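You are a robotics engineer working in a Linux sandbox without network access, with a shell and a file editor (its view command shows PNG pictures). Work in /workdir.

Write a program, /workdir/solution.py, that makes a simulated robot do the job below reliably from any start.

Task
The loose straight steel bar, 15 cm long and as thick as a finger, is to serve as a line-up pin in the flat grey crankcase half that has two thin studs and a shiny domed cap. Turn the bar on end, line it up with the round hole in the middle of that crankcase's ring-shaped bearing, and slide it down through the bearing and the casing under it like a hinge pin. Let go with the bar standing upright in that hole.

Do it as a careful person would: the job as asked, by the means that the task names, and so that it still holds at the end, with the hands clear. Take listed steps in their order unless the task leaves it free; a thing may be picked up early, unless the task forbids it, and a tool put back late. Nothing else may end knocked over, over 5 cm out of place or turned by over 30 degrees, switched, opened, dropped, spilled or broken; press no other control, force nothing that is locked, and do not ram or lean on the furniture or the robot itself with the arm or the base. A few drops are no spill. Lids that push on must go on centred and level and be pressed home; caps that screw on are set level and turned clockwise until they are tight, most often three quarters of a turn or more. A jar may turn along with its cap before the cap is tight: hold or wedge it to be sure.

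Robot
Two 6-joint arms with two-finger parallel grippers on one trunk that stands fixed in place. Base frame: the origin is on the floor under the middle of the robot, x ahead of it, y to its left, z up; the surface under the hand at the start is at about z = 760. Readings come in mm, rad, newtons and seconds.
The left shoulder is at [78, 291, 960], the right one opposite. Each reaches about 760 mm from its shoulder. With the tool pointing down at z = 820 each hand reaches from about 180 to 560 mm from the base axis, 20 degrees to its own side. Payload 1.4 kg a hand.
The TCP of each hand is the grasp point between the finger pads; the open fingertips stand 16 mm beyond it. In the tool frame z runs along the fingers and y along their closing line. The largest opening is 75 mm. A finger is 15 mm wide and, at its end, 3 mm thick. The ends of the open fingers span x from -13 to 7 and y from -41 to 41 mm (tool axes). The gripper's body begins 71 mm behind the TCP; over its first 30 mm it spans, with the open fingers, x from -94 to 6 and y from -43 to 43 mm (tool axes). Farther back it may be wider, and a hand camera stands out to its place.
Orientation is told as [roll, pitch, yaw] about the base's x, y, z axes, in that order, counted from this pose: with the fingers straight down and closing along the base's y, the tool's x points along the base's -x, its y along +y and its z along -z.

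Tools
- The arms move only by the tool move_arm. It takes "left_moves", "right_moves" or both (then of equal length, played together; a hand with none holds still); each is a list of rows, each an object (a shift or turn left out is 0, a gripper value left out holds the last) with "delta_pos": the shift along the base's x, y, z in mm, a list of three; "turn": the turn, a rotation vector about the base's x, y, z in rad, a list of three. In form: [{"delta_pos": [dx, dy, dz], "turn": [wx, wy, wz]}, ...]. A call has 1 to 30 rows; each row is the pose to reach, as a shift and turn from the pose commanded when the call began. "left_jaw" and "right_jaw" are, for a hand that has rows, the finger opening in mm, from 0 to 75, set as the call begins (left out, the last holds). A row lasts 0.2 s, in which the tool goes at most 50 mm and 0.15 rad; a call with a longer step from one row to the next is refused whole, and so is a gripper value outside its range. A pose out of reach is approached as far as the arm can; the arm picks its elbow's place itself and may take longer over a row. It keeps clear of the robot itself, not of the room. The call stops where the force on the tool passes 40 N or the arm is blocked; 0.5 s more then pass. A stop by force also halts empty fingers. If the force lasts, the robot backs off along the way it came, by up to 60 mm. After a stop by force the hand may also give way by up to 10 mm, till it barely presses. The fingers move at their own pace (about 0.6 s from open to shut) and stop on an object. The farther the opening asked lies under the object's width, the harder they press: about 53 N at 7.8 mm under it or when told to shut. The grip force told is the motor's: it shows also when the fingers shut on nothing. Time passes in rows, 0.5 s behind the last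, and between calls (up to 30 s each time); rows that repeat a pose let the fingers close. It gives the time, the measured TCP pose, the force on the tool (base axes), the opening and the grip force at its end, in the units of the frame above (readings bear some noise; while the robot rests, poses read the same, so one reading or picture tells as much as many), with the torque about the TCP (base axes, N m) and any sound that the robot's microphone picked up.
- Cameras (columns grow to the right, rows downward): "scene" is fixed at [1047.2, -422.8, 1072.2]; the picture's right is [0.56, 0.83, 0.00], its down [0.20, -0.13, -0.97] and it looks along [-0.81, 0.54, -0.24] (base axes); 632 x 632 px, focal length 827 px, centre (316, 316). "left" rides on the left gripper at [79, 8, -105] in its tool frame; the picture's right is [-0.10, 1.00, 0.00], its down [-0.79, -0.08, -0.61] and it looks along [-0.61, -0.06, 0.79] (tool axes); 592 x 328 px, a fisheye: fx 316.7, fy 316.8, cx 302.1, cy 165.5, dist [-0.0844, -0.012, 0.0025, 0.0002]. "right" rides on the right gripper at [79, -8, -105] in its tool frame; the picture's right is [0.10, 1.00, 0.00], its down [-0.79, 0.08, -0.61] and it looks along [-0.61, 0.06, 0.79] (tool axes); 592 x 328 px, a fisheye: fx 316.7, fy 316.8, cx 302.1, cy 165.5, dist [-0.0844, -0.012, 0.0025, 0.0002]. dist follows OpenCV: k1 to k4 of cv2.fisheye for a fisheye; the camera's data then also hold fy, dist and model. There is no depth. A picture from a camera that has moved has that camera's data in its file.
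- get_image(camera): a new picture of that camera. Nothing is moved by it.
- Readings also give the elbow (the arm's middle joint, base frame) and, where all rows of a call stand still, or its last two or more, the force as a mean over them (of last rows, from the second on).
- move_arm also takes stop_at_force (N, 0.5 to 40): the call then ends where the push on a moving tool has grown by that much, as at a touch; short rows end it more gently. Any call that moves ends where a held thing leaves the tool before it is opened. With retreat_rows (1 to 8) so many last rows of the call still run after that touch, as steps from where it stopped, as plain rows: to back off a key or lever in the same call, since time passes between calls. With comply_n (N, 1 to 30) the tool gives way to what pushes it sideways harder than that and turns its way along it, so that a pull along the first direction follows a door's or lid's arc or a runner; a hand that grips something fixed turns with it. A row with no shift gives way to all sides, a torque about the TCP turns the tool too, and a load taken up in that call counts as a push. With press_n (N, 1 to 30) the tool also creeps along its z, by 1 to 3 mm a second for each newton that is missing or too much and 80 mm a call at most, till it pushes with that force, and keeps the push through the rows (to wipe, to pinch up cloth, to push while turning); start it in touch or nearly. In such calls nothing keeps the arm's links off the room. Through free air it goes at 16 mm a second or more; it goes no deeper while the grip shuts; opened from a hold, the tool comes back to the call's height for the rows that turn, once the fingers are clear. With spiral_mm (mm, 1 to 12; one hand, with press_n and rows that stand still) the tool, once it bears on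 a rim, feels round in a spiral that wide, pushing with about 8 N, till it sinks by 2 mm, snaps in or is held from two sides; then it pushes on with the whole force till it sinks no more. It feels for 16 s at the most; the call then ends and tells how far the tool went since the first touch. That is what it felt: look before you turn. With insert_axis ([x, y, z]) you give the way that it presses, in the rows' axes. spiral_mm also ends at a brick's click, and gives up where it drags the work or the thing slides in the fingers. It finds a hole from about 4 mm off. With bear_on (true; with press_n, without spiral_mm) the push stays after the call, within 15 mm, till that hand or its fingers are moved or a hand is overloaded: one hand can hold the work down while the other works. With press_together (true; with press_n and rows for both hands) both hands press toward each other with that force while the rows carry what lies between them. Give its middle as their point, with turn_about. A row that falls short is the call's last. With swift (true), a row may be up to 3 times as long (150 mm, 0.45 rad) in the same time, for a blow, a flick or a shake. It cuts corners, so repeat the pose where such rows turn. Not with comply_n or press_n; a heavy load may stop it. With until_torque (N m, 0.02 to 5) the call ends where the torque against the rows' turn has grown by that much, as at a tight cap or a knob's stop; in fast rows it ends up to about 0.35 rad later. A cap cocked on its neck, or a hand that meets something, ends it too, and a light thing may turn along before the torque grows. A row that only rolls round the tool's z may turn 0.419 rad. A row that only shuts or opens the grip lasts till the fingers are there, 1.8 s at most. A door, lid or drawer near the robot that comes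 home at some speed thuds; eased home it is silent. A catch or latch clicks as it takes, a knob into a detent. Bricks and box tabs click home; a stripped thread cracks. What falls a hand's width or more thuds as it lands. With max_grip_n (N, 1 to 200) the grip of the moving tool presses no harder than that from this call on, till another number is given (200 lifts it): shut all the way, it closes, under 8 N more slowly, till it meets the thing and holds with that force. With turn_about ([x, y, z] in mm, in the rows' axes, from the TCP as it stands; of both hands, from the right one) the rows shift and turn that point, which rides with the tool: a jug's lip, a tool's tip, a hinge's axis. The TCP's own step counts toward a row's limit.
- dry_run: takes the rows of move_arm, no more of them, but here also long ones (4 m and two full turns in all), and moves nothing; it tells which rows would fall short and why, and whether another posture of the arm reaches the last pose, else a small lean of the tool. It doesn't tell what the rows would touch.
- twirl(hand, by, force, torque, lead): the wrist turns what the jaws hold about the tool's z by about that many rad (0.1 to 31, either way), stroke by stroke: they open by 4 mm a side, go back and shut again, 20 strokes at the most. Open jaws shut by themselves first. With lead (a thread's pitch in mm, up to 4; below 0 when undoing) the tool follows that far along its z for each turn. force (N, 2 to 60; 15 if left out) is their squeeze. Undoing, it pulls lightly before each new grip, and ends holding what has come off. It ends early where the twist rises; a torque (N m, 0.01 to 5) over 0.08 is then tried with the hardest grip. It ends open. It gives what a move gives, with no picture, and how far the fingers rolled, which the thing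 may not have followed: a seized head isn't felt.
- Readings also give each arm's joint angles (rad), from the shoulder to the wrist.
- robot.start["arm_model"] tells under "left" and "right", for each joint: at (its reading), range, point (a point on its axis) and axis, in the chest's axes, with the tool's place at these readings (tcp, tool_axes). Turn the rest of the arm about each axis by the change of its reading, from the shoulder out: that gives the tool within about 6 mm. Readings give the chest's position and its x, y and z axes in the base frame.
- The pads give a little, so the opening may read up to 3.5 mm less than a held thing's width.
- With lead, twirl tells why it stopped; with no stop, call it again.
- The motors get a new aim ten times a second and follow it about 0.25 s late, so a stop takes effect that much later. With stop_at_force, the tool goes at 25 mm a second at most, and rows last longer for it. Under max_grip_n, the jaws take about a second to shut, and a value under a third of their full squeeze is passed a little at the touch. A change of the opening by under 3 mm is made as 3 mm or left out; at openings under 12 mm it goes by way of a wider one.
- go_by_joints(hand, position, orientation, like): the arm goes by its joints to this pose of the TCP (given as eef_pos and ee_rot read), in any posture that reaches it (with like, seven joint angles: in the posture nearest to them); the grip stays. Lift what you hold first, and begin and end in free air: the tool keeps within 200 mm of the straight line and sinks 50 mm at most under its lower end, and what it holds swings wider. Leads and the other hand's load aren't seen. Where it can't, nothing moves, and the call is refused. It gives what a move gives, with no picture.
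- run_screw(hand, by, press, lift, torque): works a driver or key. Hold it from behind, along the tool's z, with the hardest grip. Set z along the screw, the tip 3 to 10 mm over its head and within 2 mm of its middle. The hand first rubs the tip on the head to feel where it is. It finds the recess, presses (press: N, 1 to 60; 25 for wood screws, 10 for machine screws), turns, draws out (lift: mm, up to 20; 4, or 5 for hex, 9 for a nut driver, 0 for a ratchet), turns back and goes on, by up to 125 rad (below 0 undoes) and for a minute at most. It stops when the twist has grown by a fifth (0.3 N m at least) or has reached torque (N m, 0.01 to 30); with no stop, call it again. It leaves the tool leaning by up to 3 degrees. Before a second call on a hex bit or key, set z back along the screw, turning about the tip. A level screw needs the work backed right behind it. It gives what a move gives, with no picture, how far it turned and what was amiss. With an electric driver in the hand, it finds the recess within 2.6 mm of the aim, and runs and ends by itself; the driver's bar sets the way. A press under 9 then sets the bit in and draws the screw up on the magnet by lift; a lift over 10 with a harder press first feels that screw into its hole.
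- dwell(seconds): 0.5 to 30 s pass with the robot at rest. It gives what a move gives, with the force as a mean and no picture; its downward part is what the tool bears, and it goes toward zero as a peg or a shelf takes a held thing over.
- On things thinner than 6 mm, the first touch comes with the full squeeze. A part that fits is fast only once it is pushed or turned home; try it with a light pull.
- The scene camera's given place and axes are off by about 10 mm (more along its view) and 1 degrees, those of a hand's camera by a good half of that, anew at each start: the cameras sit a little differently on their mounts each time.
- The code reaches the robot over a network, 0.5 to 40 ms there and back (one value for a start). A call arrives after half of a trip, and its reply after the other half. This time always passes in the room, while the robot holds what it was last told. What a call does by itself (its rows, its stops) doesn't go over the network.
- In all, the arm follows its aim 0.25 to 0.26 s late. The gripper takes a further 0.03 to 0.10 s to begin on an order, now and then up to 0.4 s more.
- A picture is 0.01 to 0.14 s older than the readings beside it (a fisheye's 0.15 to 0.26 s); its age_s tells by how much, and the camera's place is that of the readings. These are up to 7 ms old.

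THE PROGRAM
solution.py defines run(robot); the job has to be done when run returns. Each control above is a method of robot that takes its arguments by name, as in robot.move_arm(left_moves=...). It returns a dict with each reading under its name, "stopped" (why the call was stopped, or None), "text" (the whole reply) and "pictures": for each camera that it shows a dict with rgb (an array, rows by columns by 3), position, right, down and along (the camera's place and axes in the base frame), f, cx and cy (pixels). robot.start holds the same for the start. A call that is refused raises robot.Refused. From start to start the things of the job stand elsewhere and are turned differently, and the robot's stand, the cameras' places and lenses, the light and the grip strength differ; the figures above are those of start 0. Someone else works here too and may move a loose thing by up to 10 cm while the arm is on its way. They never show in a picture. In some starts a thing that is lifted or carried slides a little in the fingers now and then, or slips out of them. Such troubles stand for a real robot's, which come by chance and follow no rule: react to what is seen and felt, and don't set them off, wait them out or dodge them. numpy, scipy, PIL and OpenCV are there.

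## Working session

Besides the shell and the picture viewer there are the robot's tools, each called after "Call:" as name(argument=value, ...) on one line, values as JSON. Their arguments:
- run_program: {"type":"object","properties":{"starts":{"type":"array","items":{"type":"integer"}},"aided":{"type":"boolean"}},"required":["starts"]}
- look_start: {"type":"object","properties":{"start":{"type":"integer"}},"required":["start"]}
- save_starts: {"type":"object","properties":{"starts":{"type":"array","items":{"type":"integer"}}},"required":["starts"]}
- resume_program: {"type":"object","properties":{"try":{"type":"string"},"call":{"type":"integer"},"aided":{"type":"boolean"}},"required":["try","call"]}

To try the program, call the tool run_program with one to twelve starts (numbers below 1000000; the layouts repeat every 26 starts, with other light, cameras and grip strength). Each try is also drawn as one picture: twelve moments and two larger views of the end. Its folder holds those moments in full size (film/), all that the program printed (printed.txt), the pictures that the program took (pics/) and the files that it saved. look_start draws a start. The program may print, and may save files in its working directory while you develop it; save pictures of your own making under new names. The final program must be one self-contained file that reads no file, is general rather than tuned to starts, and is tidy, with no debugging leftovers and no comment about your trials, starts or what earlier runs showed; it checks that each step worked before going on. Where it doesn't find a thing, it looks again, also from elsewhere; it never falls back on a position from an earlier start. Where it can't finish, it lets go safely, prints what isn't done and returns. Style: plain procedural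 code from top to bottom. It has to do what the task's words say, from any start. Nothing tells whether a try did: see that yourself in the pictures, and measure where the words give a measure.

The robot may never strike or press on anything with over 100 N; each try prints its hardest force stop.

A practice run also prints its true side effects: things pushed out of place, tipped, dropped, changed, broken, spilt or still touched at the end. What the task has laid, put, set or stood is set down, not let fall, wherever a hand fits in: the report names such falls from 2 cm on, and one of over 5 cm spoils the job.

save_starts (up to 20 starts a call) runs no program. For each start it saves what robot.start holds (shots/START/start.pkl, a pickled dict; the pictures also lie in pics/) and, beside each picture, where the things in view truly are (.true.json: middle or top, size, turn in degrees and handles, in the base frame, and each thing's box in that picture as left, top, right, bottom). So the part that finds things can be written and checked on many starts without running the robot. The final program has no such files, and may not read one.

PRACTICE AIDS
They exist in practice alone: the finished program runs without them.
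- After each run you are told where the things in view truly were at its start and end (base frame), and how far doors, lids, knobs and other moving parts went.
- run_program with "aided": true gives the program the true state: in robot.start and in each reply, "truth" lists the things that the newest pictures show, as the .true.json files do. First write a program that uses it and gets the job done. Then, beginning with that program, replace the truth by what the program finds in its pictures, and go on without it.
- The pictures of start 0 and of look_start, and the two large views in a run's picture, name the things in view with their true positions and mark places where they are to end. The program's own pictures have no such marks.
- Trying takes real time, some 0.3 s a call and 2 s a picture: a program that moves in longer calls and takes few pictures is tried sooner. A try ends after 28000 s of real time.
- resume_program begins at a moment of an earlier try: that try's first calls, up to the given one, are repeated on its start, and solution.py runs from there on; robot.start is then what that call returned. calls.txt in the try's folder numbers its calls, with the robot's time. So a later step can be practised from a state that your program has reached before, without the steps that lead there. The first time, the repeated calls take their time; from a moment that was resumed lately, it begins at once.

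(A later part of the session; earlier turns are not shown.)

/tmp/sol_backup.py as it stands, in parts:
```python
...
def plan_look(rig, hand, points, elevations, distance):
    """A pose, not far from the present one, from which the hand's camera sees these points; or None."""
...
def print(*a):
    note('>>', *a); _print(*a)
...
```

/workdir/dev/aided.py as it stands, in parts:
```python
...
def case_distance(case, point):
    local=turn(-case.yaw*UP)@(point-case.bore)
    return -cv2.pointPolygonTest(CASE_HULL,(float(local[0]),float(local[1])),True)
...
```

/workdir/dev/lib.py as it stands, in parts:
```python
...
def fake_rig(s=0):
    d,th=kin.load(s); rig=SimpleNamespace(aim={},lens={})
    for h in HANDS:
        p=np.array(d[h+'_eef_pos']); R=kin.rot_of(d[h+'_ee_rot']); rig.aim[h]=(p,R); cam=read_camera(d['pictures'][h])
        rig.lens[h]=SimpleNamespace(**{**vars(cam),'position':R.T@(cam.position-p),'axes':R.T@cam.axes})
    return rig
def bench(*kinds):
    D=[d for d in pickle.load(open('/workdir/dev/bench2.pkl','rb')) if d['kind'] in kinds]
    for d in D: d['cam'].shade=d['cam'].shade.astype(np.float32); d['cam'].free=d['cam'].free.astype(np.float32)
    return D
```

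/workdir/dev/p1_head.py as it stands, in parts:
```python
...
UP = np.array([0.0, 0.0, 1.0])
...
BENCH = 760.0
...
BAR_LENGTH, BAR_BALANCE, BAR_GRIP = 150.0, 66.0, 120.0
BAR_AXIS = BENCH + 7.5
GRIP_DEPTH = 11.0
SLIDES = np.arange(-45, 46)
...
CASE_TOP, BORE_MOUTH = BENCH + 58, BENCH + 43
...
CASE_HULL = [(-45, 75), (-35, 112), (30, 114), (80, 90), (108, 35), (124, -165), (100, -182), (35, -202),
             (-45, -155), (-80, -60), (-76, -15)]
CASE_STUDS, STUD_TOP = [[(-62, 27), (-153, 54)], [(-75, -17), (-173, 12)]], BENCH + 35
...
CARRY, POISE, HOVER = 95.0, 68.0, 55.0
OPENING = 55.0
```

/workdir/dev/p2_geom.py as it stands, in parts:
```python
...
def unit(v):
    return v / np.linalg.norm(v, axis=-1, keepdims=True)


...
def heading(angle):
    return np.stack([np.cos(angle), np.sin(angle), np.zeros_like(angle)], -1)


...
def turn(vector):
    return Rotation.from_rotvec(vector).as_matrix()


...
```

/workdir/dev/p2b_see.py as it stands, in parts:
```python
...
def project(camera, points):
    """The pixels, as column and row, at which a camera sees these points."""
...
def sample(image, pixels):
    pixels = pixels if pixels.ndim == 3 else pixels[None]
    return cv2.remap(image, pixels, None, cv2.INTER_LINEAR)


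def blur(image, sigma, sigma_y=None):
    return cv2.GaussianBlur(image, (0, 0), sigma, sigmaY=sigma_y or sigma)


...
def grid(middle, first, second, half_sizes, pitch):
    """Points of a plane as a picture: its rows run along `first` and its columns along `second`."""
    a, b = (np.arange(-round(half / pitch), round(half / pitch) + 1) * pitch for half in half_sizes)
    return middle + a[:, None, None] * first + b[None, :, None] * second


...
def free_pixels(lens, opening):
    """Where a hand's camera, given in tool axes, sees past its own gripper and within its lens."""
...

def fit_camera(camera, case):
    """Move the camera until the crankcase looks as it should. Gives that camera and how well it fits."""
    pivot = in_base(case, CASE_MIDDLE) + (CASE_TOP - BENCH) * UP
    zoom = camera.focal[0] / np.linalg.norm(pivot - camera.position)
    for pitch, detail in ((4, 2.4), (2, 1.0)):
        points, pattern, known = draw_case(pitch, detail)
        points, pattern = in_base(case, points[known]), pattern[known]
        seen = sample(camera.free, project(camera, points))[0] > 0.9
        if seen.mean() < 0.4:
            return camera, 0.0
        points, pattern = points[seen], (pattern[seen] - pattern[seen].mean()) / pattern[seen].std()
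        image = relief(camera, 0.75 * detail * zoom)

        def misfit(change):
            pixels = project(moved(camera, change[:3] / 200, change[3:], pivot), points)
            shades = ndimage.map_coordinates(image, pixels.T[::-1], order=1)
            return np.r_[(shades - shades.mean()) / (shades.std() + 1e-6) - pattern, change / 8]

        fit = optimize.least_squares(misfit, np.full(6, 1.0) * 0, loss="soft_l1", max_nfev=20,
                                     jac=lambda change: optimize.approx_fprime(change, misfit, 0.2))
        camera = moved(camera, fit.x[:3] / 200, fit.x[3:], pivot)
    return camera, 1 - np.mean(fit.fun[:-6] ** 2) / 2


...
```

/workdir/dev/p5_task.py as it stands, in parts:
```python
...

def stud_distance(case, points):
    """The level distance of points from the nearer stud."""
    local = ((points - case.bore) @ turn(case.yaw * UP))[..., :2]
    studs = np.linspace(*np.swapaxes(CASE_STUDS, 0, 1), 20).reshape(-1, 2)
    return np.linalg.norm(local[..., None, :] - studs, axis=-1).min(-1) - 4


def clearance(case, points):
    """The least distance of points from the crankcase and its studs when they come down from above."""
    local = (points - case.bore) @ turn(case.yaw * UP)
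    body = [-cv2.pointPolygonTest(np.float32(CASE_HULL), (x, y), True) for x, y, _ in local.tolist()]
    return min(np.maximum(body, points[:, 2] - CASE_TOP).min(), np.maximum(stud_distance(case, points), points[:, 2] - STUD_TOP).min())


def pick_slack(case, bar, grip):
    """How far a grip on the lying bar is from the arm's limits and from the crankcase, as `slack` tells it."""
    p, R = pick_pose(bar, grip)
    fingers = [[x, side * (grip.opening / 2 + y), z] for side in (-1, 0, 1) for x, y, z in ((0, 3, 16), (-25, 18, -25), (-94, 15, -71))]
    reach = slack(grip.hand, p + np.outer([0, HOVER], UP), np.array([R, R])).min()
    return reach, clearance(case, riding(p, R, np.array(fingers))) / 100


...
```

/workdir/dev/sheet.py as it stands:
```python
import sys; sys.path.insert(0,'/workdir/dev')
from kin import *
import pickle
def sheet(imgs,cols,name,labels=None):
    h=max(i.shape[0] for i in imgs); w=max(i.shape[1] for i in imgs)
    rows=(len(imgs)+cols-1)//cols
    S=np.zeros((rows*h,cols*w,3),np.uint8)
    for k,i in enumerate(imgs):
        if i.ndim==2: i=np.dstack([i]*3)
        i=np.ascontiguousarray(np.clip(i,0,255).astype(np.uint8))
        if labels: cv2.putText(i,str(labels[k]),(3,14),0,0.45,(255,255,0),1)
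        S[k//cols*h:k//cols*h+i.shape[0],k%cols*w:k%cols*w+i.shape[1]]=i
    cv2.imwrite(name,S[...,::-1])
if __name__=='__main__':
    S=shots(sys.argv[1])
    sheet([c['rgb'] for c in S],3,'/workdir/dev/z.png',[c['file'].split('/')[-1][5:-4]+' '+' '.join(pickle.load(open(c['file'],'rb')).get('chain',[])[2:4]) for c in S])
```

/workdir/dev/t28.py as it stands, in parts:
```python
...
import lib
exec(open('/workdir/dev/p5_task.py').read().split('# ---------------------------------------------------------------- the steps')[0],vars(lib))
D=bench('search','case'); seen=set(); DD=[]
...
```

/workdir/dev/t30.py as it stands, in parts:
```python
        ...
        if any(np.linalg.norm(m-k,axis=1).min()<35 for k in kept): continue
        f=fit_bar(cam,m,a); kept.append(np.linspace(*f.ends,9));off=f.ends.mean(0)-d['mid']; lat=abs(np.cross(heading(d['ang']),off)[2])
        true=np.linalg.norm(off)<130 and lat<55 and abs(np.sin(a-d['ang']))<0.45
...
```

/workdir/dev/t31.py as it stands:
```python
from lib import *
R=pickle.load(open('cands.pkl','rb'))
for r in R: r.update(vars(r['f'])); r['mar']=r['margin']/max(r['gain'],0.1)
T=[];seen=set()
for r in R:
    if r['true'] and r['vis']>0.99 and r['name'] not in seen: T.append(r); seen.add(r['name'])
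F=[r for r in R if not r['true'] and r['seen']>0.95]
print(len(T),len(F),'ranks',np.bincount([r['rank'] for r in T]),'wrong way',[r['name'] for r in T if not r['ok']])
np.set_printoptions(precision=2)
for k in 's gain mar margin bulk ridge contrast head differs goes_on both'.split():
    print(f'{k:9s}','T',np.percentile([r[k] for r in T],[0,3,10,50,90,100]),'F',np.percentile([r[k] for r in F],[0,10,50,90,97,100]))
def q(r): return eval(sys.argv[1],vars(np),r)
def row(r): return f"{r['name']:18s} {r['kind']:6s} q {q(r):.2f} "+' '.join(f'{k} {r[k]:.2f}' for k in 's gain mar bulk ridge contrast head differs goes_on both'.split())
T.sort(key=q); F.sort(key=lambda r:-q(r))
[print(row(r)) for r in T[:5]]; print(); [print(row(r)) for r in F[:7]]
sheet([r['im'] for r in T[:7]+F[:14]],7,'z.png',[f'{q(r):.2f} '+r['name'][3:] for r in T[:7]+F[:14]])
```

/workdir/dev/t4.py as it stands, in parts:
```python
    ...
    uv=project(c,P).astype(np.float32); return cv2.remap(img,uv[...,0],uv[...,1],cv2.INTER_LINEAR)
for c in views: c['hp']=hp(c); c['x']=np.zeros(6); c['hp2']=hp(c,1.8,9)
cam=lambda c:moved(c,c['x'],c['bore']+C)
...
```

```bash
cd /workdir/dev; sed -i 's/f=fit_bar(cam,m,a); kept/f=fit_bar(cam,m,a); f=fit_bar(cam,f.ends.mean(0),bearing(f.ends[0]-f.ends[1])); kept/' t30.py; python3 t30.py g=0.0; python3 t31.py 'minimum(ridge,0.3)/0.3+minimum(margin,0.2)/0.2+2*(contrast-goes_on)' | tail -14;python3 t31.py 'minimum(ridge,0.3)/0.3+minimum(margin,0.2)/0.2+2*(contrast-goes_on)' | head -1
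```

```text
both      T [0.   0.02 0.03 0.05 0.08 0.15] F [0.   0.03 0.14 0.5  0.55 0.6 ]
010s28_03_left     search q 1.53 s 0.12 gain 0.80 mar 0.16 bulk 0.34 ridge 0.03 contrast 0.50 head 0.48 differs 0.62 goes_on 0.10 both 0.04
010s41_07_left     search q 1.84 s 0.47 gain 0.53 mar 0.17 bulk 0.20 ridge 0.26 contrast 0.39 head 0.45 differs 0.74 goes_on 0.13 both 0.05
010s28_02_left     search q 1.89 s 0.15 gain 0.61 mar 0.23 bulk 0.25 ridge 0.14 contrast 0.42 head 0.53 differs 0.61 goes_on 0.07 both 0.05
010s41_08_left     close  q 2.07 s 0.53 gain 0.79 mar 0.08 bulk 0.22 ridge 0.37 contrast 0.46 head 0.40 differs 0.59 goes_on 0.08 both 0.05
010s30_10_left     search q 2.22 s 0.36 gain 1.12 mar 0.09 bulk 0.22 ridge 0.24 contrast 0.51 head 0.48 differs 0.39 goes_on 0.05 both 0.03

010s30_23_left     close  q 2.27 s 0.13 gain 1.06 mar 0.12 bulk 0.58 ridge 0.23 contrast 0.54 head 0.54 differs 0.54 goes_on 0.10 both 0.08
010s28_14_left     close  q 1.89 s 0.11 gain 1.36 mar 0.02 bulk 0.49 ridge 0.30 contrast 0.53 head 0.69 differs 0.83 goes_on 0.15 both 0.14
010s34_01_right    case   q 1.72 s 0.17 gain 0.61 mar 0.24 bulk 0.15 ridge 0.47 contrast 0.39 head 0.57 differs 0.85 goes_on 0.40 both 0.04
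010s35_05_left     close  q 1.65 s 0.13 gain 0.74 mar 0.13 bulk 0.27 ridge 0.25 contrast 0.44 head 0.19 differs 0.60 goes_on 0.28 both 0.15
010s42_08_left     close  q 1.37 s 0.11 gain 0.65 mar 0.01 bulk 0.14 ridge 0.17 contrast 0.48 head 0.42 differs 0.53 goes_on 0.10 both 0.07
010s33_07_left     search q 1.29 s 0.63 gain 0.79 mar 0.00 bulk 0.10 ridge 0.31 contrast 0.47 head 0.40 differs 0.15 goes_on 0.32 both 0.21
010s27_05_left     close  q 1.25 s 0.13 gain 0.78 mar 0.07 bulk 0.20 ridge 0.10 contrast 0.49 head 0.28 differs 0.50 goes_on 0.17 both 0.05
81 170 ranks [ 0 79  1  0  1] wrong way []
```

View /workdir/dev/z.png

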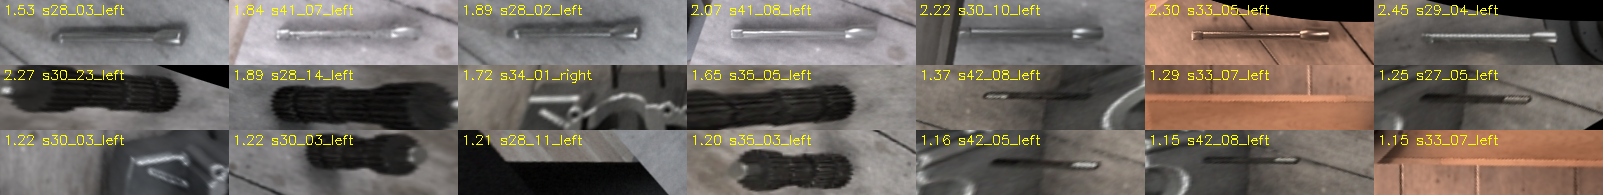

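```bash
cd /workdir/dev; cat > p2c_bar.py <<'E'


# ---------------------------------------------------------------- seeing the bar on the bench

def box(image, length, width, ahead=0, aside=0):
    """At each pixel, the mean over a rectangle that lies so many pixels off it."""
    mean = cv2.blur(image, (round(length) | 1, round(width) | 1))
    return np.roll(mean, (-round(aside), -round(ahead)), (0, 1))


def find_streaks(camera, middle, radius, angles):
    """Shiny streaks on the bench that are about as long as the bar, best first, each as its middle and angle."""
    pitch = 1.5
    middle = middle * [1, 1, 0] + BAR_AXIS * UP
    pixels = project(camera, grid(middle, [0, 1, 0], [1, 0, 0], (radius + 110, radius + 110), pitch))
    disc = cv2.getStructuringElement(cv2.MORPH_ELLIPSE, (7, 7))
    shine = cv2.morphologyEx(blur(sample(camera.shade, pixels), 0.5), cv2.MORPH_TOPHAT, disc)
    layers = np.dstack([np.tanh(shine / 0.25), sample(camera.free, pixels)])
    centre = (len(layers) - 1) / 2
    streaks = []
    for angle in angles:
        turned = cv2.warpAffine(layers, cv2.getRotationMatrix2D((centre, centre), np.degrees(angle), 1), layers.shape[:2])
        shine, free = turned[..., 0], box(turned[..., 1], 11, 9)
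        beside = np.maximum(box(shine, 11, 5, aside=-9), box(shine, 11, 5, aside=9))
        ridge = (cv2.dilate(box(shine, 11, 3), np.ones((3, 1))) - beside) * free
        parts = [box(ridge + 0.1 * (1 - free), 13, 1, ahead / pitch) for ahead in (-52, -17, 17, 52)]
        beyond = [box(np.maximum(ridge, 0), 7, 1, ahead / pitch) for ahead in (-100, 100)]
        score = (np.min(parts, 0) + np.mean(parts, 0)) / 2 - 0.8 * np.max(beyond, 0)
        score[box(free, BAR_LENGTH / pitch, 1) < 0.5] = 0
        for row, column in zip(*np.nonzero((score == cv2.dilate(score, np.ones((15, 15)))) & (score > 0.04))):
            offset = pitch * ((column - centre) * heading(angle) + (row - centre) * heading(angle + np.pi / 2))
            if np.linalg.norm(offset) < radius:
                streaks.append((score[row, column], middle + offset, angle))
    return [streak[1:] for streak in sorted(streaks, key=lambda streak: -streak[0])]


def fit_bar(camera, middle, angle, scales):
    """Fit the bar, its head toward `angle`, to a streak: each of its sections looks the same all along.

    Gives its ends, head first, how much of the streak that explains, and how much it looks like the bar.
    """
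    def strip(middle, angle, half_sizes):
        pixels = project(camera, grid(middle, heading(angle), heading(angle + np.pi / 2), half_sizes, 0.5))
        shade, free = sample(camera.shade, pixels), sample(camera.free, pixels)
        slope = np.gradient(blur(shade, 1), 0.5, axis=1)
        return np.tanh((slope - blur(slope, 6, 0.1)) / 0.06) * free, shade * free, free

    def section(rows, scale, stations):
        last, first = (np.round(rows + scale * (BAR_LENGTH - 2 * station)).astype(int) for station in stations)
        edges, shade, count = sums[:, last] - sums[:, first]
        return edges / (count + 4), shade / (count + 1e-3), count

    angles = angle + np.radians(np.arange(-5, 5.1, 0.5))
    angle = max(angles, key=lambda each: np.sum(strip(middle, each, (45, 11))[0].sum(0) ** 2))
    sums = np.cumsum(strip(middle, angle, (175, 30)), 1)
    rows = np.arange(-120, 121) + 350
    gains = np.zeros((len(scales), len(rows), 121))
    for gain, scale in zip(gains, scales):
        gain -= 10 * (scale - 1) ** 2
        for *stations, half_width in BAR_SECTIONS:
            edges, _, count = section(rows, scale, stations)
            gain += ndimage.convolve1d((edges**2 - 0.06) * count, np.ones(4 * half_width + 1)) / 2000
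    gains[..., :46] = gains[..., -46:] = -np.inf
    k, row, column = np.unravel_index(gains.argmax(), gains.shape)
    across = slice(column - 18, column + 19)
    shaft, *beyond = (section(rows[row], scales[k], stations) for stations in ((32, 134), (-28, -6), (156, 178)))
    contrast = np.std(shaft[0][across]) - max(np.std(each[0][across]) for each in beyond)
    highlight = np.max((shaft[1] - ndimage.grey_opening(shaft[1], 25))[column - 14:column + 15])
    darkness = max(shaft[1][:10].mean(), shaft[1][-10:].mean()) - shaft[1][across].mean()
    middle = middle + (row - 120) / 2 * heading(angle) + (column - 60) / 2 * heading(angle + np.pi / 2)
    return SimpleNamespace(ends=middle + np.outer([0.5, -0.5], heading(angle)) * BAR_LENGTH, gain=gains.max(),
                           likeness=2 * contrast + min(highlight / 0.3, 1) - 2 * max(darkness - 0.5, 0))


def in_view(camera, ends):
    return sample(camera.free, project(camera, np.linspace(*ends, 15))).mean()


def find_bars(camera, case, middle, radius):
    """What looks like the bar round a place, best first. A head that is told from the thin end adds to the likeness."""
    bars = []
    for place, angle in find_streaks(camera, middle, radius, np.radians(np.arange(0, 180, 5))):
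        known = any(np.linalg.norm(np.linspace(*bar.ends, 9) - place, axis=1).min() < 30 for bar in bars)
        if len(bars) < 8 and not known and case_distance(case, place[None])[0] > 0 and np.linalg.norm(place - camera.position) < 580:
            fits = [fit_bar(camera, place, angle + flip, np.arange(0.91, 1.1, 0.03)) for flip in (0, np.pi)]
            other, bar = sorted(fits, key=lambda fit: fit.gain)
            bar.margin = bar.gain - other.gain
            bar.likeness += min(bar.margin / 0.2, 1)
            bars.append(bar)
    return sorted(bars, key=lambda bar: -bar.likeness)
E
python3 - <<'E'
s=open('/workdir/dev/p1_head.py').read()
s=s.replace("BAR_AXIS = BENCH + 7.5\n","BAR_SECTIONS = [(0, 22, 10), (22, 29, 9), (29, 137, 8), (137, 150, 7)]  # head, neck, shaft, square end: from, to, half width\nBAR_AXIS = BENCH + 7.5\n")
open('/workdir/dev/p1_head.py','w').write(s)
s=open('/workdir/dev/p2e_held.py').read()
s='''

# ---------------------------------------------------------------- seeing the bar over the bore

def bar_radius(station):
    return np.interp(station, [0, 22, 29, 136, 138, BAR_LENGTH], [9, 9, 6, 6, 5.3, 5.3])
'''+s
open('/workdir/dev/p2e_held.py','w').write(s)
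s=open('/workdir/dev/p2b_see.py').read()
s=s.replace('''def fit_camera(''','''def case_distance(case, points):
    """The level distance of points from the crankcase's body; below 0 they lie within its outline."""
    local = (points - case.bore) @ turn(case.yaw * UP)
    return np.array([-cv2.pointPolygonTest(np.float32(CASE_HULL), (x, y), True) for x, y, _ in local.tolist()])


def fit_camera(''').replace("np.full(6, 1.0) * 0","np.zeros(6)")
open('/workdir/dev/p2b_see.py','w').write(s)
E
cat > t30.py <<'E'
from lib import *
D=bench('search','case','close'); seen=set(); R=[]; t0=time.time()
for d in D:
    key=(d['name'][:6],tuple(d['cam'].position.round(-1)),tuple(d['mid']))
    if key in seen or d['name']<(sys.argv[1] if len(sys.argv)>1 else ''): continue
    seen.add(key); cam=d['cam']
    vis=sample(cam.free,project(cam,d['mid']+np.outer(np.linspace(-80,80,9),heading(d['ang'])))).mean()*(np.linalg.norm(d['mid']-cam.position)<560)
    B=find_bars(cam,SimpleNamespace(bore=d['bore'],yaw=0.),np.array([410,100,0.]),280); hit=False
    for k,f in enumerate(B):
        ax=unit(f.ends[0]-f.ends[1]); off=f.ends.mean(0)-d['mid']; lat=abs(np.cross(heading(d['ang']),off)[2])
        true=np.linalg.norm(off)<150 and lat<55 and abs(np.cross(ax,heading(d['ang']))[2])<0.45
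        if true and hit: continue
        hit|=true
        im=sample(d['rgb'],project(cam,grid(f.ends.mean(0),np.cross(UP,ax),ax,(35,125),1.1))).copy()
        R.append(dict(true=true,vis=vis,f=f,name=d['name'],kind=d['kind'],im=im,seen=in_view(cam,f.ends),rank=k,off=off,ok=ax@heading(d['ang'])>0))
    if vis>0.99 and not hit: print('MISS',d['name'])
print((time.time()-t0)/len(seen))
T=sorted([r for r in R if r['true'] and r['vis']>0.99],key=lambda r:r['f'].likeness); F=sorted([r for r in R if not r['true']],key=lambda r:-r['f'].likeness)
def row(r): f=r['f']; return f"{r['name']:18s} {r['kind']:6s} like {f.likeness:.2f} gain {f.gain:.2f} margin {f.margin:.2f} seen {r['seen']:.2f} rank {r['rank']} off {r['off'][:2]}"
print(len(T),len(F),np.bincount([r['rank'] for r in T]),'wrong way',[r['name'] for r in T if not r['ok']],'min margin',np.sort([r['f'].margin for r in T])[:5]*100)
[print(row(r)) for r in T[:5]]; print(); [print(row(r)) for r in F[:8]]
for kind in ('search','close'): print(kind,'err',np.percentile([np.linalg.norm(r['off']) for r in T if r['kind']==kind],[50,90,100]))
sheet([r['im'] for r in T[:7]+F[:14]],7,'z.png',[f"{r['f'].likeness:.2f} "+r['name'][3:] for r in T[:7]+F[:14]])
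E
python3 t30.py
cat > t32.py <<'E'
from lib import *
import lib; lib.note=lambda *a:None
rig=fake_rig(0)
def ring(middle, radius): return middle + radius * heading(np.radians(np.arange(0, 360, 45)))
X,Y=np.meshgrid(np.arange(660,219,-40),np.arange(420,-301,-40),indexing='ij'); M=np.stack([X,Y,np.full(X.shape,BAR_AXIS)],-1)
first=np.full(X.shape+(12,),9); 
for k,(hand,x,y) in enumerate(eval(sys.argv[1])):
    v=plan_look(rig,hand,ring(np.array([x,y,BAR_AXIS]),110),(62,72),400)
    if v is None: print('none',k); continue
    p,R=rig.aim[hand]=v; L=rig.lens[hand]; cam=SimpleNamespace(**{**vars(L),'position':p+R@L.position,'axes':R@L.axes}); cam.free=cv2.erode(free_pixels(L,0),np.ones((21,21)))
    for j,a in enumerate(np.radians(np.arange(0,180,15))):
        vis=np.mean([sample(cam.free,project(cam,M+s*heading(a))) for s in np.linspace(-75,75,7)],0)*(np.linalg.norm(M-cam.position,axis=-1)<540)
        first[...,j]=np.where((vis>0.8)&(first[...,j]==9),k,first[...,j])
print('   ',' '.join(f'{y:4d}' for y in Y[0]))
for x,row in zip(X[:,0],first.max(-1)): print(x,' '.join(f'{v:4d}' if v<9 else '   .' for v in row))
E
python3 t32.py '[("left",400,110),("left",480,220),("left",360,0),("right",420,-80),("left",330,260)]'
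```

```text
1.144483604946652
81 723 [81] wrong way ['010s28_02_left'] min margin [6.  6.8 8.6 9.5 9.9]
010s28_02_left     search like 1.54 gain 0.29 margin 0.11 seen 1.00 rank 0 off [-17.4  19. ]
010s28_03_left     search like 1.73 gain 0.82 margin 0.14 seen 1.00 rank 0 off [-11.4  17.7]
010s41_07_left     search like 1.85 gain 0.53 margin 0.10 seen 1.00 rank 0 off [-0.2 -3. ]
010s41_08_left     close  like 2.05 gain 0.79 margin 0.06 seen 1.00 rank 0 off [-1.8 -4.4]
010s30_10_left     search like 2.25 gain 1.11 margin 0.10 seen 1.00 rank 0 off [ 1.4 -6. ]

010s34_01_right    case   like 2.05 gain 0.51 margin 0.09 seen 0.62 rank 0 off [156.  -33.8]
009s0_01_right     case   like 1.99 gain 0.22 margin 0.19 seen 1.00 rank 0 off [272.   45.9]
010s28_01_right    case   like 1.97 gain 0.20 margin 0.02 seen 0.27 rank 0 off [  -1.5 -176.1]
010s28_13_left     search like 1.97 gain 0.69 margin 0.01 seen 0.49 rank 1 off [-222.    92.6]
010s34_05_left     close  like 1.96 gain 0.32 margin 0.03 seen 0.67 rank 1 off [228.2 -17.8]
010s35_20_left     close  like 1.93 gain 0.30 margin 0.05 seen 0.73 rank 1 off [ 273.  -114.2]
010s38_07_left     search like 1.87 gain 0.79 margin 0.01 seen 0.40 rank 1 off [-209.5  135.5]
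010s28_08_left     close  like 1.84 gain 0.88 margin 0.12 seen 0.73 rank 1 off [  89.4 -175.4]
search err [14.3 26.5 33.2]
close err [ 9.5 19.8 27.3]
     420  380  340  300  260  220  180  140  100   60   20  -20  -60 -100 -140 -180 -220 -260 -300
660    .    .    .    .    .    .    .    .    .    .    .    .    .    .    .    .    .    .    .
620    .    1    .    .    1    .    .    .    .    .    .    .    .    3    1    3    .    .    .
580    1    1    1    0    1    1    1    .    .    .    .    .    3    3    1    1    3    .    .
540    1    1    1    0    0    1    1    1    .    .    .    3    3    1    1    1    3    .    .
500    .    1    1    0    0    0    0    0    0    1    3    1    3    1    1    3    3    .    .
460    4    .    1    1    0    0    0    0    0    0    0    2    3    3    3    3    .    .    .
420    4    4    4    1    1    0    0    0    0    0    0    0    2    2    3    3    0    0    .
380    4    4    4    4    1    0    0    0    0    0    0    0    0    2    2    0    0    0    2
340    4    4    4    4    4    4    0    0    0    0    0    2    2    2    2    2    2    2    2
300    .    4    4    4    4    4    4    0    2    2    2    2    2    2    .    .    .    .    .
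260    .    .    4    4    3    3    3    .    3    2    2    .    .    .    .    .    .    .    .
220    .    .    .    4    3    3    3    .    .    .    .    .    .    .    .    .    .    .    .
```

View /workdir/dev/z.png

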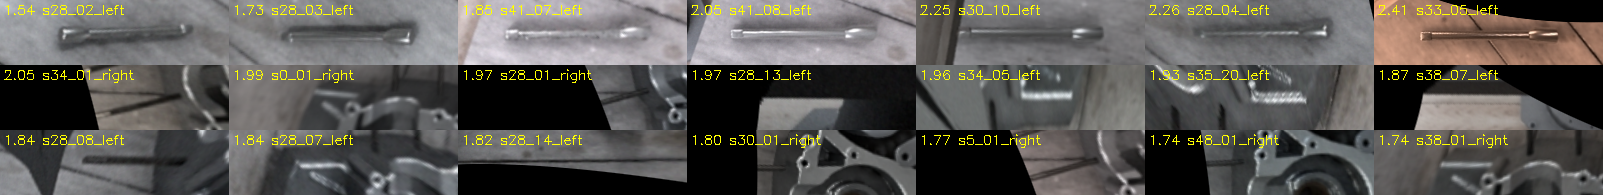

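```bash
cd /workdir/dev; python3 - <<'E'
s=open('p2c_bar.py').read()
s=s.replace("np.arange(-5, 5.1, 0.5)","np.arange(-8, 8.1, 0.5)").replace("strip(middle, each, (45, 11))","strip(middle, each, (50, 13))")
s=s.replace('''    return SimpleNamespace(ends=middle + np.outer([0.5, -0.5], heading(angle)) * BAR_LENGTH, gain=gains.max(),
                           likeness=2 * contrast + min(highlight / 0.3, 1) - 2 * max(darkness - 0.5, 0))''','''    likeness = 2 * contrast + min(highlight / 0.3, 1) - 2 * max(darkness - 0.5, 0) - 2 * max(0.6 - gains.max(), 0)
    return SimpleNamespace(ends=middle + np.outer([0.5, -0.5], heading(angle)) * BAR_LENGTH, gain=gains.max(), likeness=likeness)''')
a=s.index("def in_view")
s=s[:a]+'''def in_view(camera, points):
    """Which points of the bench a camera sees, and from near enough."""
    return sample(camera.free, project(camera, points)).reshape(points.shape[:-1]) * (np.linalg.norm(points - camera.position, axis=-1) < SIGHT)


def find_bars(camera, case, middle, radius):
    """What looks like the bar round a place, best first.

    A head that stands out from the thin end adds to the likeness. What is out of view or
    lies in line with the crankcase or its studs takes from it.
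    """
    bars = []
    for place, angle in find_streaks(camera, middle, radius, np.radians(np.arange(0, 180, 5))):
        known = any(np.linalg.norm(np.linspace(*bar.ends, 9) - place, axis=1).min() < 30 for bar in bars)
        if len(bars) < 8 and not known and np.linalg.norm(place - camera.position) < SIGHT:
            fits = [fit_bar(camera, place, angle + flip, np.arange(0.91, 1.1, 0.03)) for flip in (0, np.pi)]
            other, bar = sorted(fits, key=lambda fit: fit.gain)
            line = np.linspace(*bar.ends, 15)
            raised = line + (camera.position - line) * (STUD_TOP - BAR_AXIS) / (camera.position[2] - BAR_AXIS)
            clear = np.mean(in_view(camera, line) * (case_distance(case, raised) > -15))
            bar.margin = bar.gain - other.gain
            bar.likeness = (bar.likeness + min(bar.margin / 0.2, 1)) * clear - 0.8 * np.mean(stud_distance(case, raised) < 18)
            bars.append(bar)
    return sorted(bars, key=lambda bar: -bar.likeness)
'''
open('p2c_bar.py','w').write(s)
s=open('p5_task.py').read()
a=s.index('def stud_distance'); b=s.index('def clearance'); c=s.index('def pick_slack')
stud=s[a:b]
s=s[:a]+'''def clearance(case, points):
    """The least distance of points from the crankcase and its studs when they come down from above."""
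    return min(np.maximum(case_distance(case, points), points[:, 2] - CASE_TOP).min(),
               np.maximum(stud_distance(case, points), points[:, 2] - STUD_TOP).min())


'''+s[c:]
open('p5_task.py','w').write(s)
s=open('p2b_see.py').read().replace("def fit_camera(",stud+"def fit_camera("); open('p2b_see.py','w').write(s)
s=open('p1_head.py').read().replace("OPENING = 55.0","OPENING = 55.0\nSIGHT = 560.0"); open('p1_head.py','w').write(s)
E
sed -i 's/seen=in_view(cam,f.ends)/seen=in_view(cam,np.linspace(*f.ends,15)).mean()/' t30.py; python3 t30.py
```

```text
1.3623262890824326
81 732 [81] wrong way ['010s28_02_left'] min margin [6.  6.8 8.6 8.6 9.9]
010s28_02_left     search like 0.91 gain 0.29 margin 0.11 seen 1.00 rank 0 off [-17.4  19. ]
010s28_03_left     search like 1.53 gain 0.74 margin 0.11 seen 1.00 rank 0 off [-12.5  18.8]
010s41_07_left     search like 1.63 gain 0.52 margin 0.09 seen 1.00 rank 0 off [-0.3 -3.4]
010s41_08_left     close  like 2.05 gain 0.79 margin 0.06 seen 1.00 rank 0 off [-1.8 -4.4]
010s30_10_left     search like 2.25 gain 1.11 margin 0.10 seen 1.00 rank 0 off [ 1.4 -6. ]

010s28_14_left     close  like 1.48 gain 1.66 margin 0.12 seen 0.81 rank 1 off [216.5 104.3]
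010s34_01_right    case   like 1.32 gain 0.61 margin 0.06 seen 1.00 rank 0 off [247.9 -22.3]
010s33_07_left     search like 1.31 gain 0.79 margin 0.00 seen 1.00 rank 1 off [ -83.5 -133.5]
010s30_10_left     search like 1.09 gain 0.96 margin 0.03 seen 1.00 rank 1 off [-87.7  33.9]
010s35_11_left     close  like 1.04 gain 0.94 margin 0.05 seen 0.93 rank 1 off [ 18.2 -41.9]
010s42_01_right    case   like 1.03 gain 1.16 margin 0.05 seen 1.00 rank 0 off [ 308.8 -102. ]
009s5_07_left      search like 1.02 gain 1.31 margin 0.09 seen 0.87 rank 1 off [-213.4   -5.1]
010s38_01_right    case   like 1.00 gain 0.78 margin 0.08 seen 0.67 rank 0 off [210.2 -55.3]
search err [14.3 26.5 33.2]
close err [ 9.5 19.8 27.3]
```

```bash
cd /workdir/runs; python3 - <<'E'
import re,glob,numpy as np
for f in sorted(glob.glob('0[01][09]_*/log.txt')):
    L=open(f).read().split('\n')
    idx=[i for i,l in enumerate(L) if l.startswith('>> rest')]
    for i in idx:
        rows=[]
        for l in L[i-11:i]:
            m=re.search(r'd\[(.*?)\] .* p\[(.*?)\] F\[(.*?)\]',l)
            if m: rows.append([eval(g) for g in m.groups()])
        r=np.array(rows); print(f[:11],L[i][3:16],'step',r[1:,0,2].round().astype(int)[-8:],'sunk',np.diff(r[:,1,2]).round(1)[-8:],'dx',np.diff(r[:,1,0]).round(1)[-4:],'Fz',r[-6:,2,2])
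E
python3 - <<'E'
import re,glob,numpy as np
print()
for f in sorted(glob.glob('/workdir/runs/010_*/log.txt'))[:9]:
    L=open(f).read().split('\n')
    idx=[i for i,l in enumerate(L) if re.search(r' 5 d\[0.0, 0.0, 0.0\].* w10\.',l)]
    for i in idx[:1]:
        rows=[]
        for l in L[i-10:i]:
            m=re.search(r'd\[(.*?)\] .* p\[(.*?)\] F\[(.*?)\]',l)
            if m: rows.append([eval(g) for g in m.groups()])
        r=np.array(rows); print(f[14:25],'z',r[-1,1,2],'step',r[1:,0,2].round().astype(int)[-7:],'sunk',np.diff(r[:,1,2]).round(1)[-7:],'Fz',r[-6:,2,2])
E
```

```text
009_start0/ rest -1.29872 step [-14 -13  -4  -4  -4  -4  -4  -4] sunk [-15.1 -12.8  -2.7  -4.4  -1.8  -0.3  -0.2  -0.5] dx [0.6 1.4 0.8 1.2] Fz [1.4 1.3 2.2 1.8 1.6 4.5]
009_start5/ rest 3.851180 step [-14 -14 -14 -11  -4  -4  -4  -4] sunk [-16.9 -13.6 -14.6  -8.4  -5.5  -0.5  -0.2  -0.3] dx [-0.4  0.2  1.1  0.9] Fz [-0.2  1.8 -0.1  1.8  2.   1.3]
010_start33 rest 6.446210 step [-14 -14 -14 -14  -6  -4  -4  -4] sunk [ -8.7 -14.3 -13.5 -13.7  -6.5  -1.5  -0.6   0. ] dx [0.4 0.9 1.1 1.2] Fz [1.4 0.6 1.7 1.3 2.6 1.9]
010_start40 rest 1.553297 step [-14 -14  -7  -4  -4  -4  -4  -4] sunk [-13.8 -13.8  -7.6  -4.2  -1.5  -0.4   0.   -0.3] dx [ 0.7  1.1  1.3 -0.2] Fz [ 1.6 -0.1  0.7  1.8  1.8  5. ]
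010_start41 rest 18.19255 step [  0 -14 -14 -14 -14 -11] sunk [  0.5  -9.1 -15.3 -13.6 -11.6  -0.8] dx [-1.9  0.5  1.2  1.1] Fz [-0.9  1.5  1.6  2.3  2.3  2. ]
010_start41 rest -1.45580 step [-14 -14 -11  -4  -4  -4  -4  -4] sunk [-14.  -14.1 -11.7  -4.1  -4.2  -0.2  -0.2  -0.7] dx [0.  1.3 1.3 0.9] Fz [0.6 0.8 2.8 1.2 1.5 2.8]
010_start48 rest -1.26460 step [-14  -5  -4  -4  -4  -4  -4  -4] sunk [-13.4  -4.6  -4.1  -4.7  -0.1  -0.5  -0.7   0. ] dx [ 1.3 -0.2  1.2  0.9] Fz [ 0.2  0.3 -1.3  3.2  3.7  4.1]

010_start27 z 781.1 step [-26 -14  -4  -4  -4  -4  -4] sunk [-25.8 -14.1  -4.2  -4.4  -2.2  -0.1  -0.2] Fz [1.7 2.9 1.5 3.  4.8 5.8]
010_start28 z 776.5 step [-14  -4  -4  -4  -4  -4  -4] sunk [-13.9  -4.7  -3.3  -4.3  -2.3  -0.2  -0.4] Fz [0.7 1.8 1.4 3.7 5.  5.6]
010_start29 z 775.1 step [-14  -4  -4  -4  -4  -4  -4] sunk [-13.   -4.4  -4.6  -3.5  -3.9  -0.3  -0.6] Fz [0.8 0.9 1.3 2.4 3.1 4.3]
010_start30 z 775.8 step [-14  -4  -4  -4  -4  -4  -4] sunk [-16.   -4.2  -3.8  -3.9  -2.7  -0.2  -0.3] Fz [2.3 0.8 2.8 3.7 5.2 9.4]
010_start33 z 778.3 step [-14  -4  -4  -4  -4  -4  -4] sunk [-11.9  -5.3  -3.9  -3.2  -1.8  -0.3  -0.2] Fz [1.6 2.3 2.  3.7 3.5 6. ]
010_start34 z 773.6 step [-5 -4 -4 -4 -4 -4 -4] sunk [-4.9 -4.1 -4.5 -3.4 -1.7 -0.2 -0.4] Fz [2.  1.6 1.4 3.2 5.3 6.6]
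010_start38 z 780.0 step [-26 -14  -5  -4  -4  -4  -4] sunk [-25.3 -14.3  -5.   -4.4  -2.2  -0.5  -0.3] Fz [1.5 1.7 2.8 4.  5.9 7.2]
010_start40 z 774.9 step [-14  -4  -4  -4  -4  -4  -4] sunk [-13.3  -4.4  -3.4  -3.9  -3.6  -0.4  -0.6] Fz [1.2 2.  1.8 4.  4.3 6.4]
```

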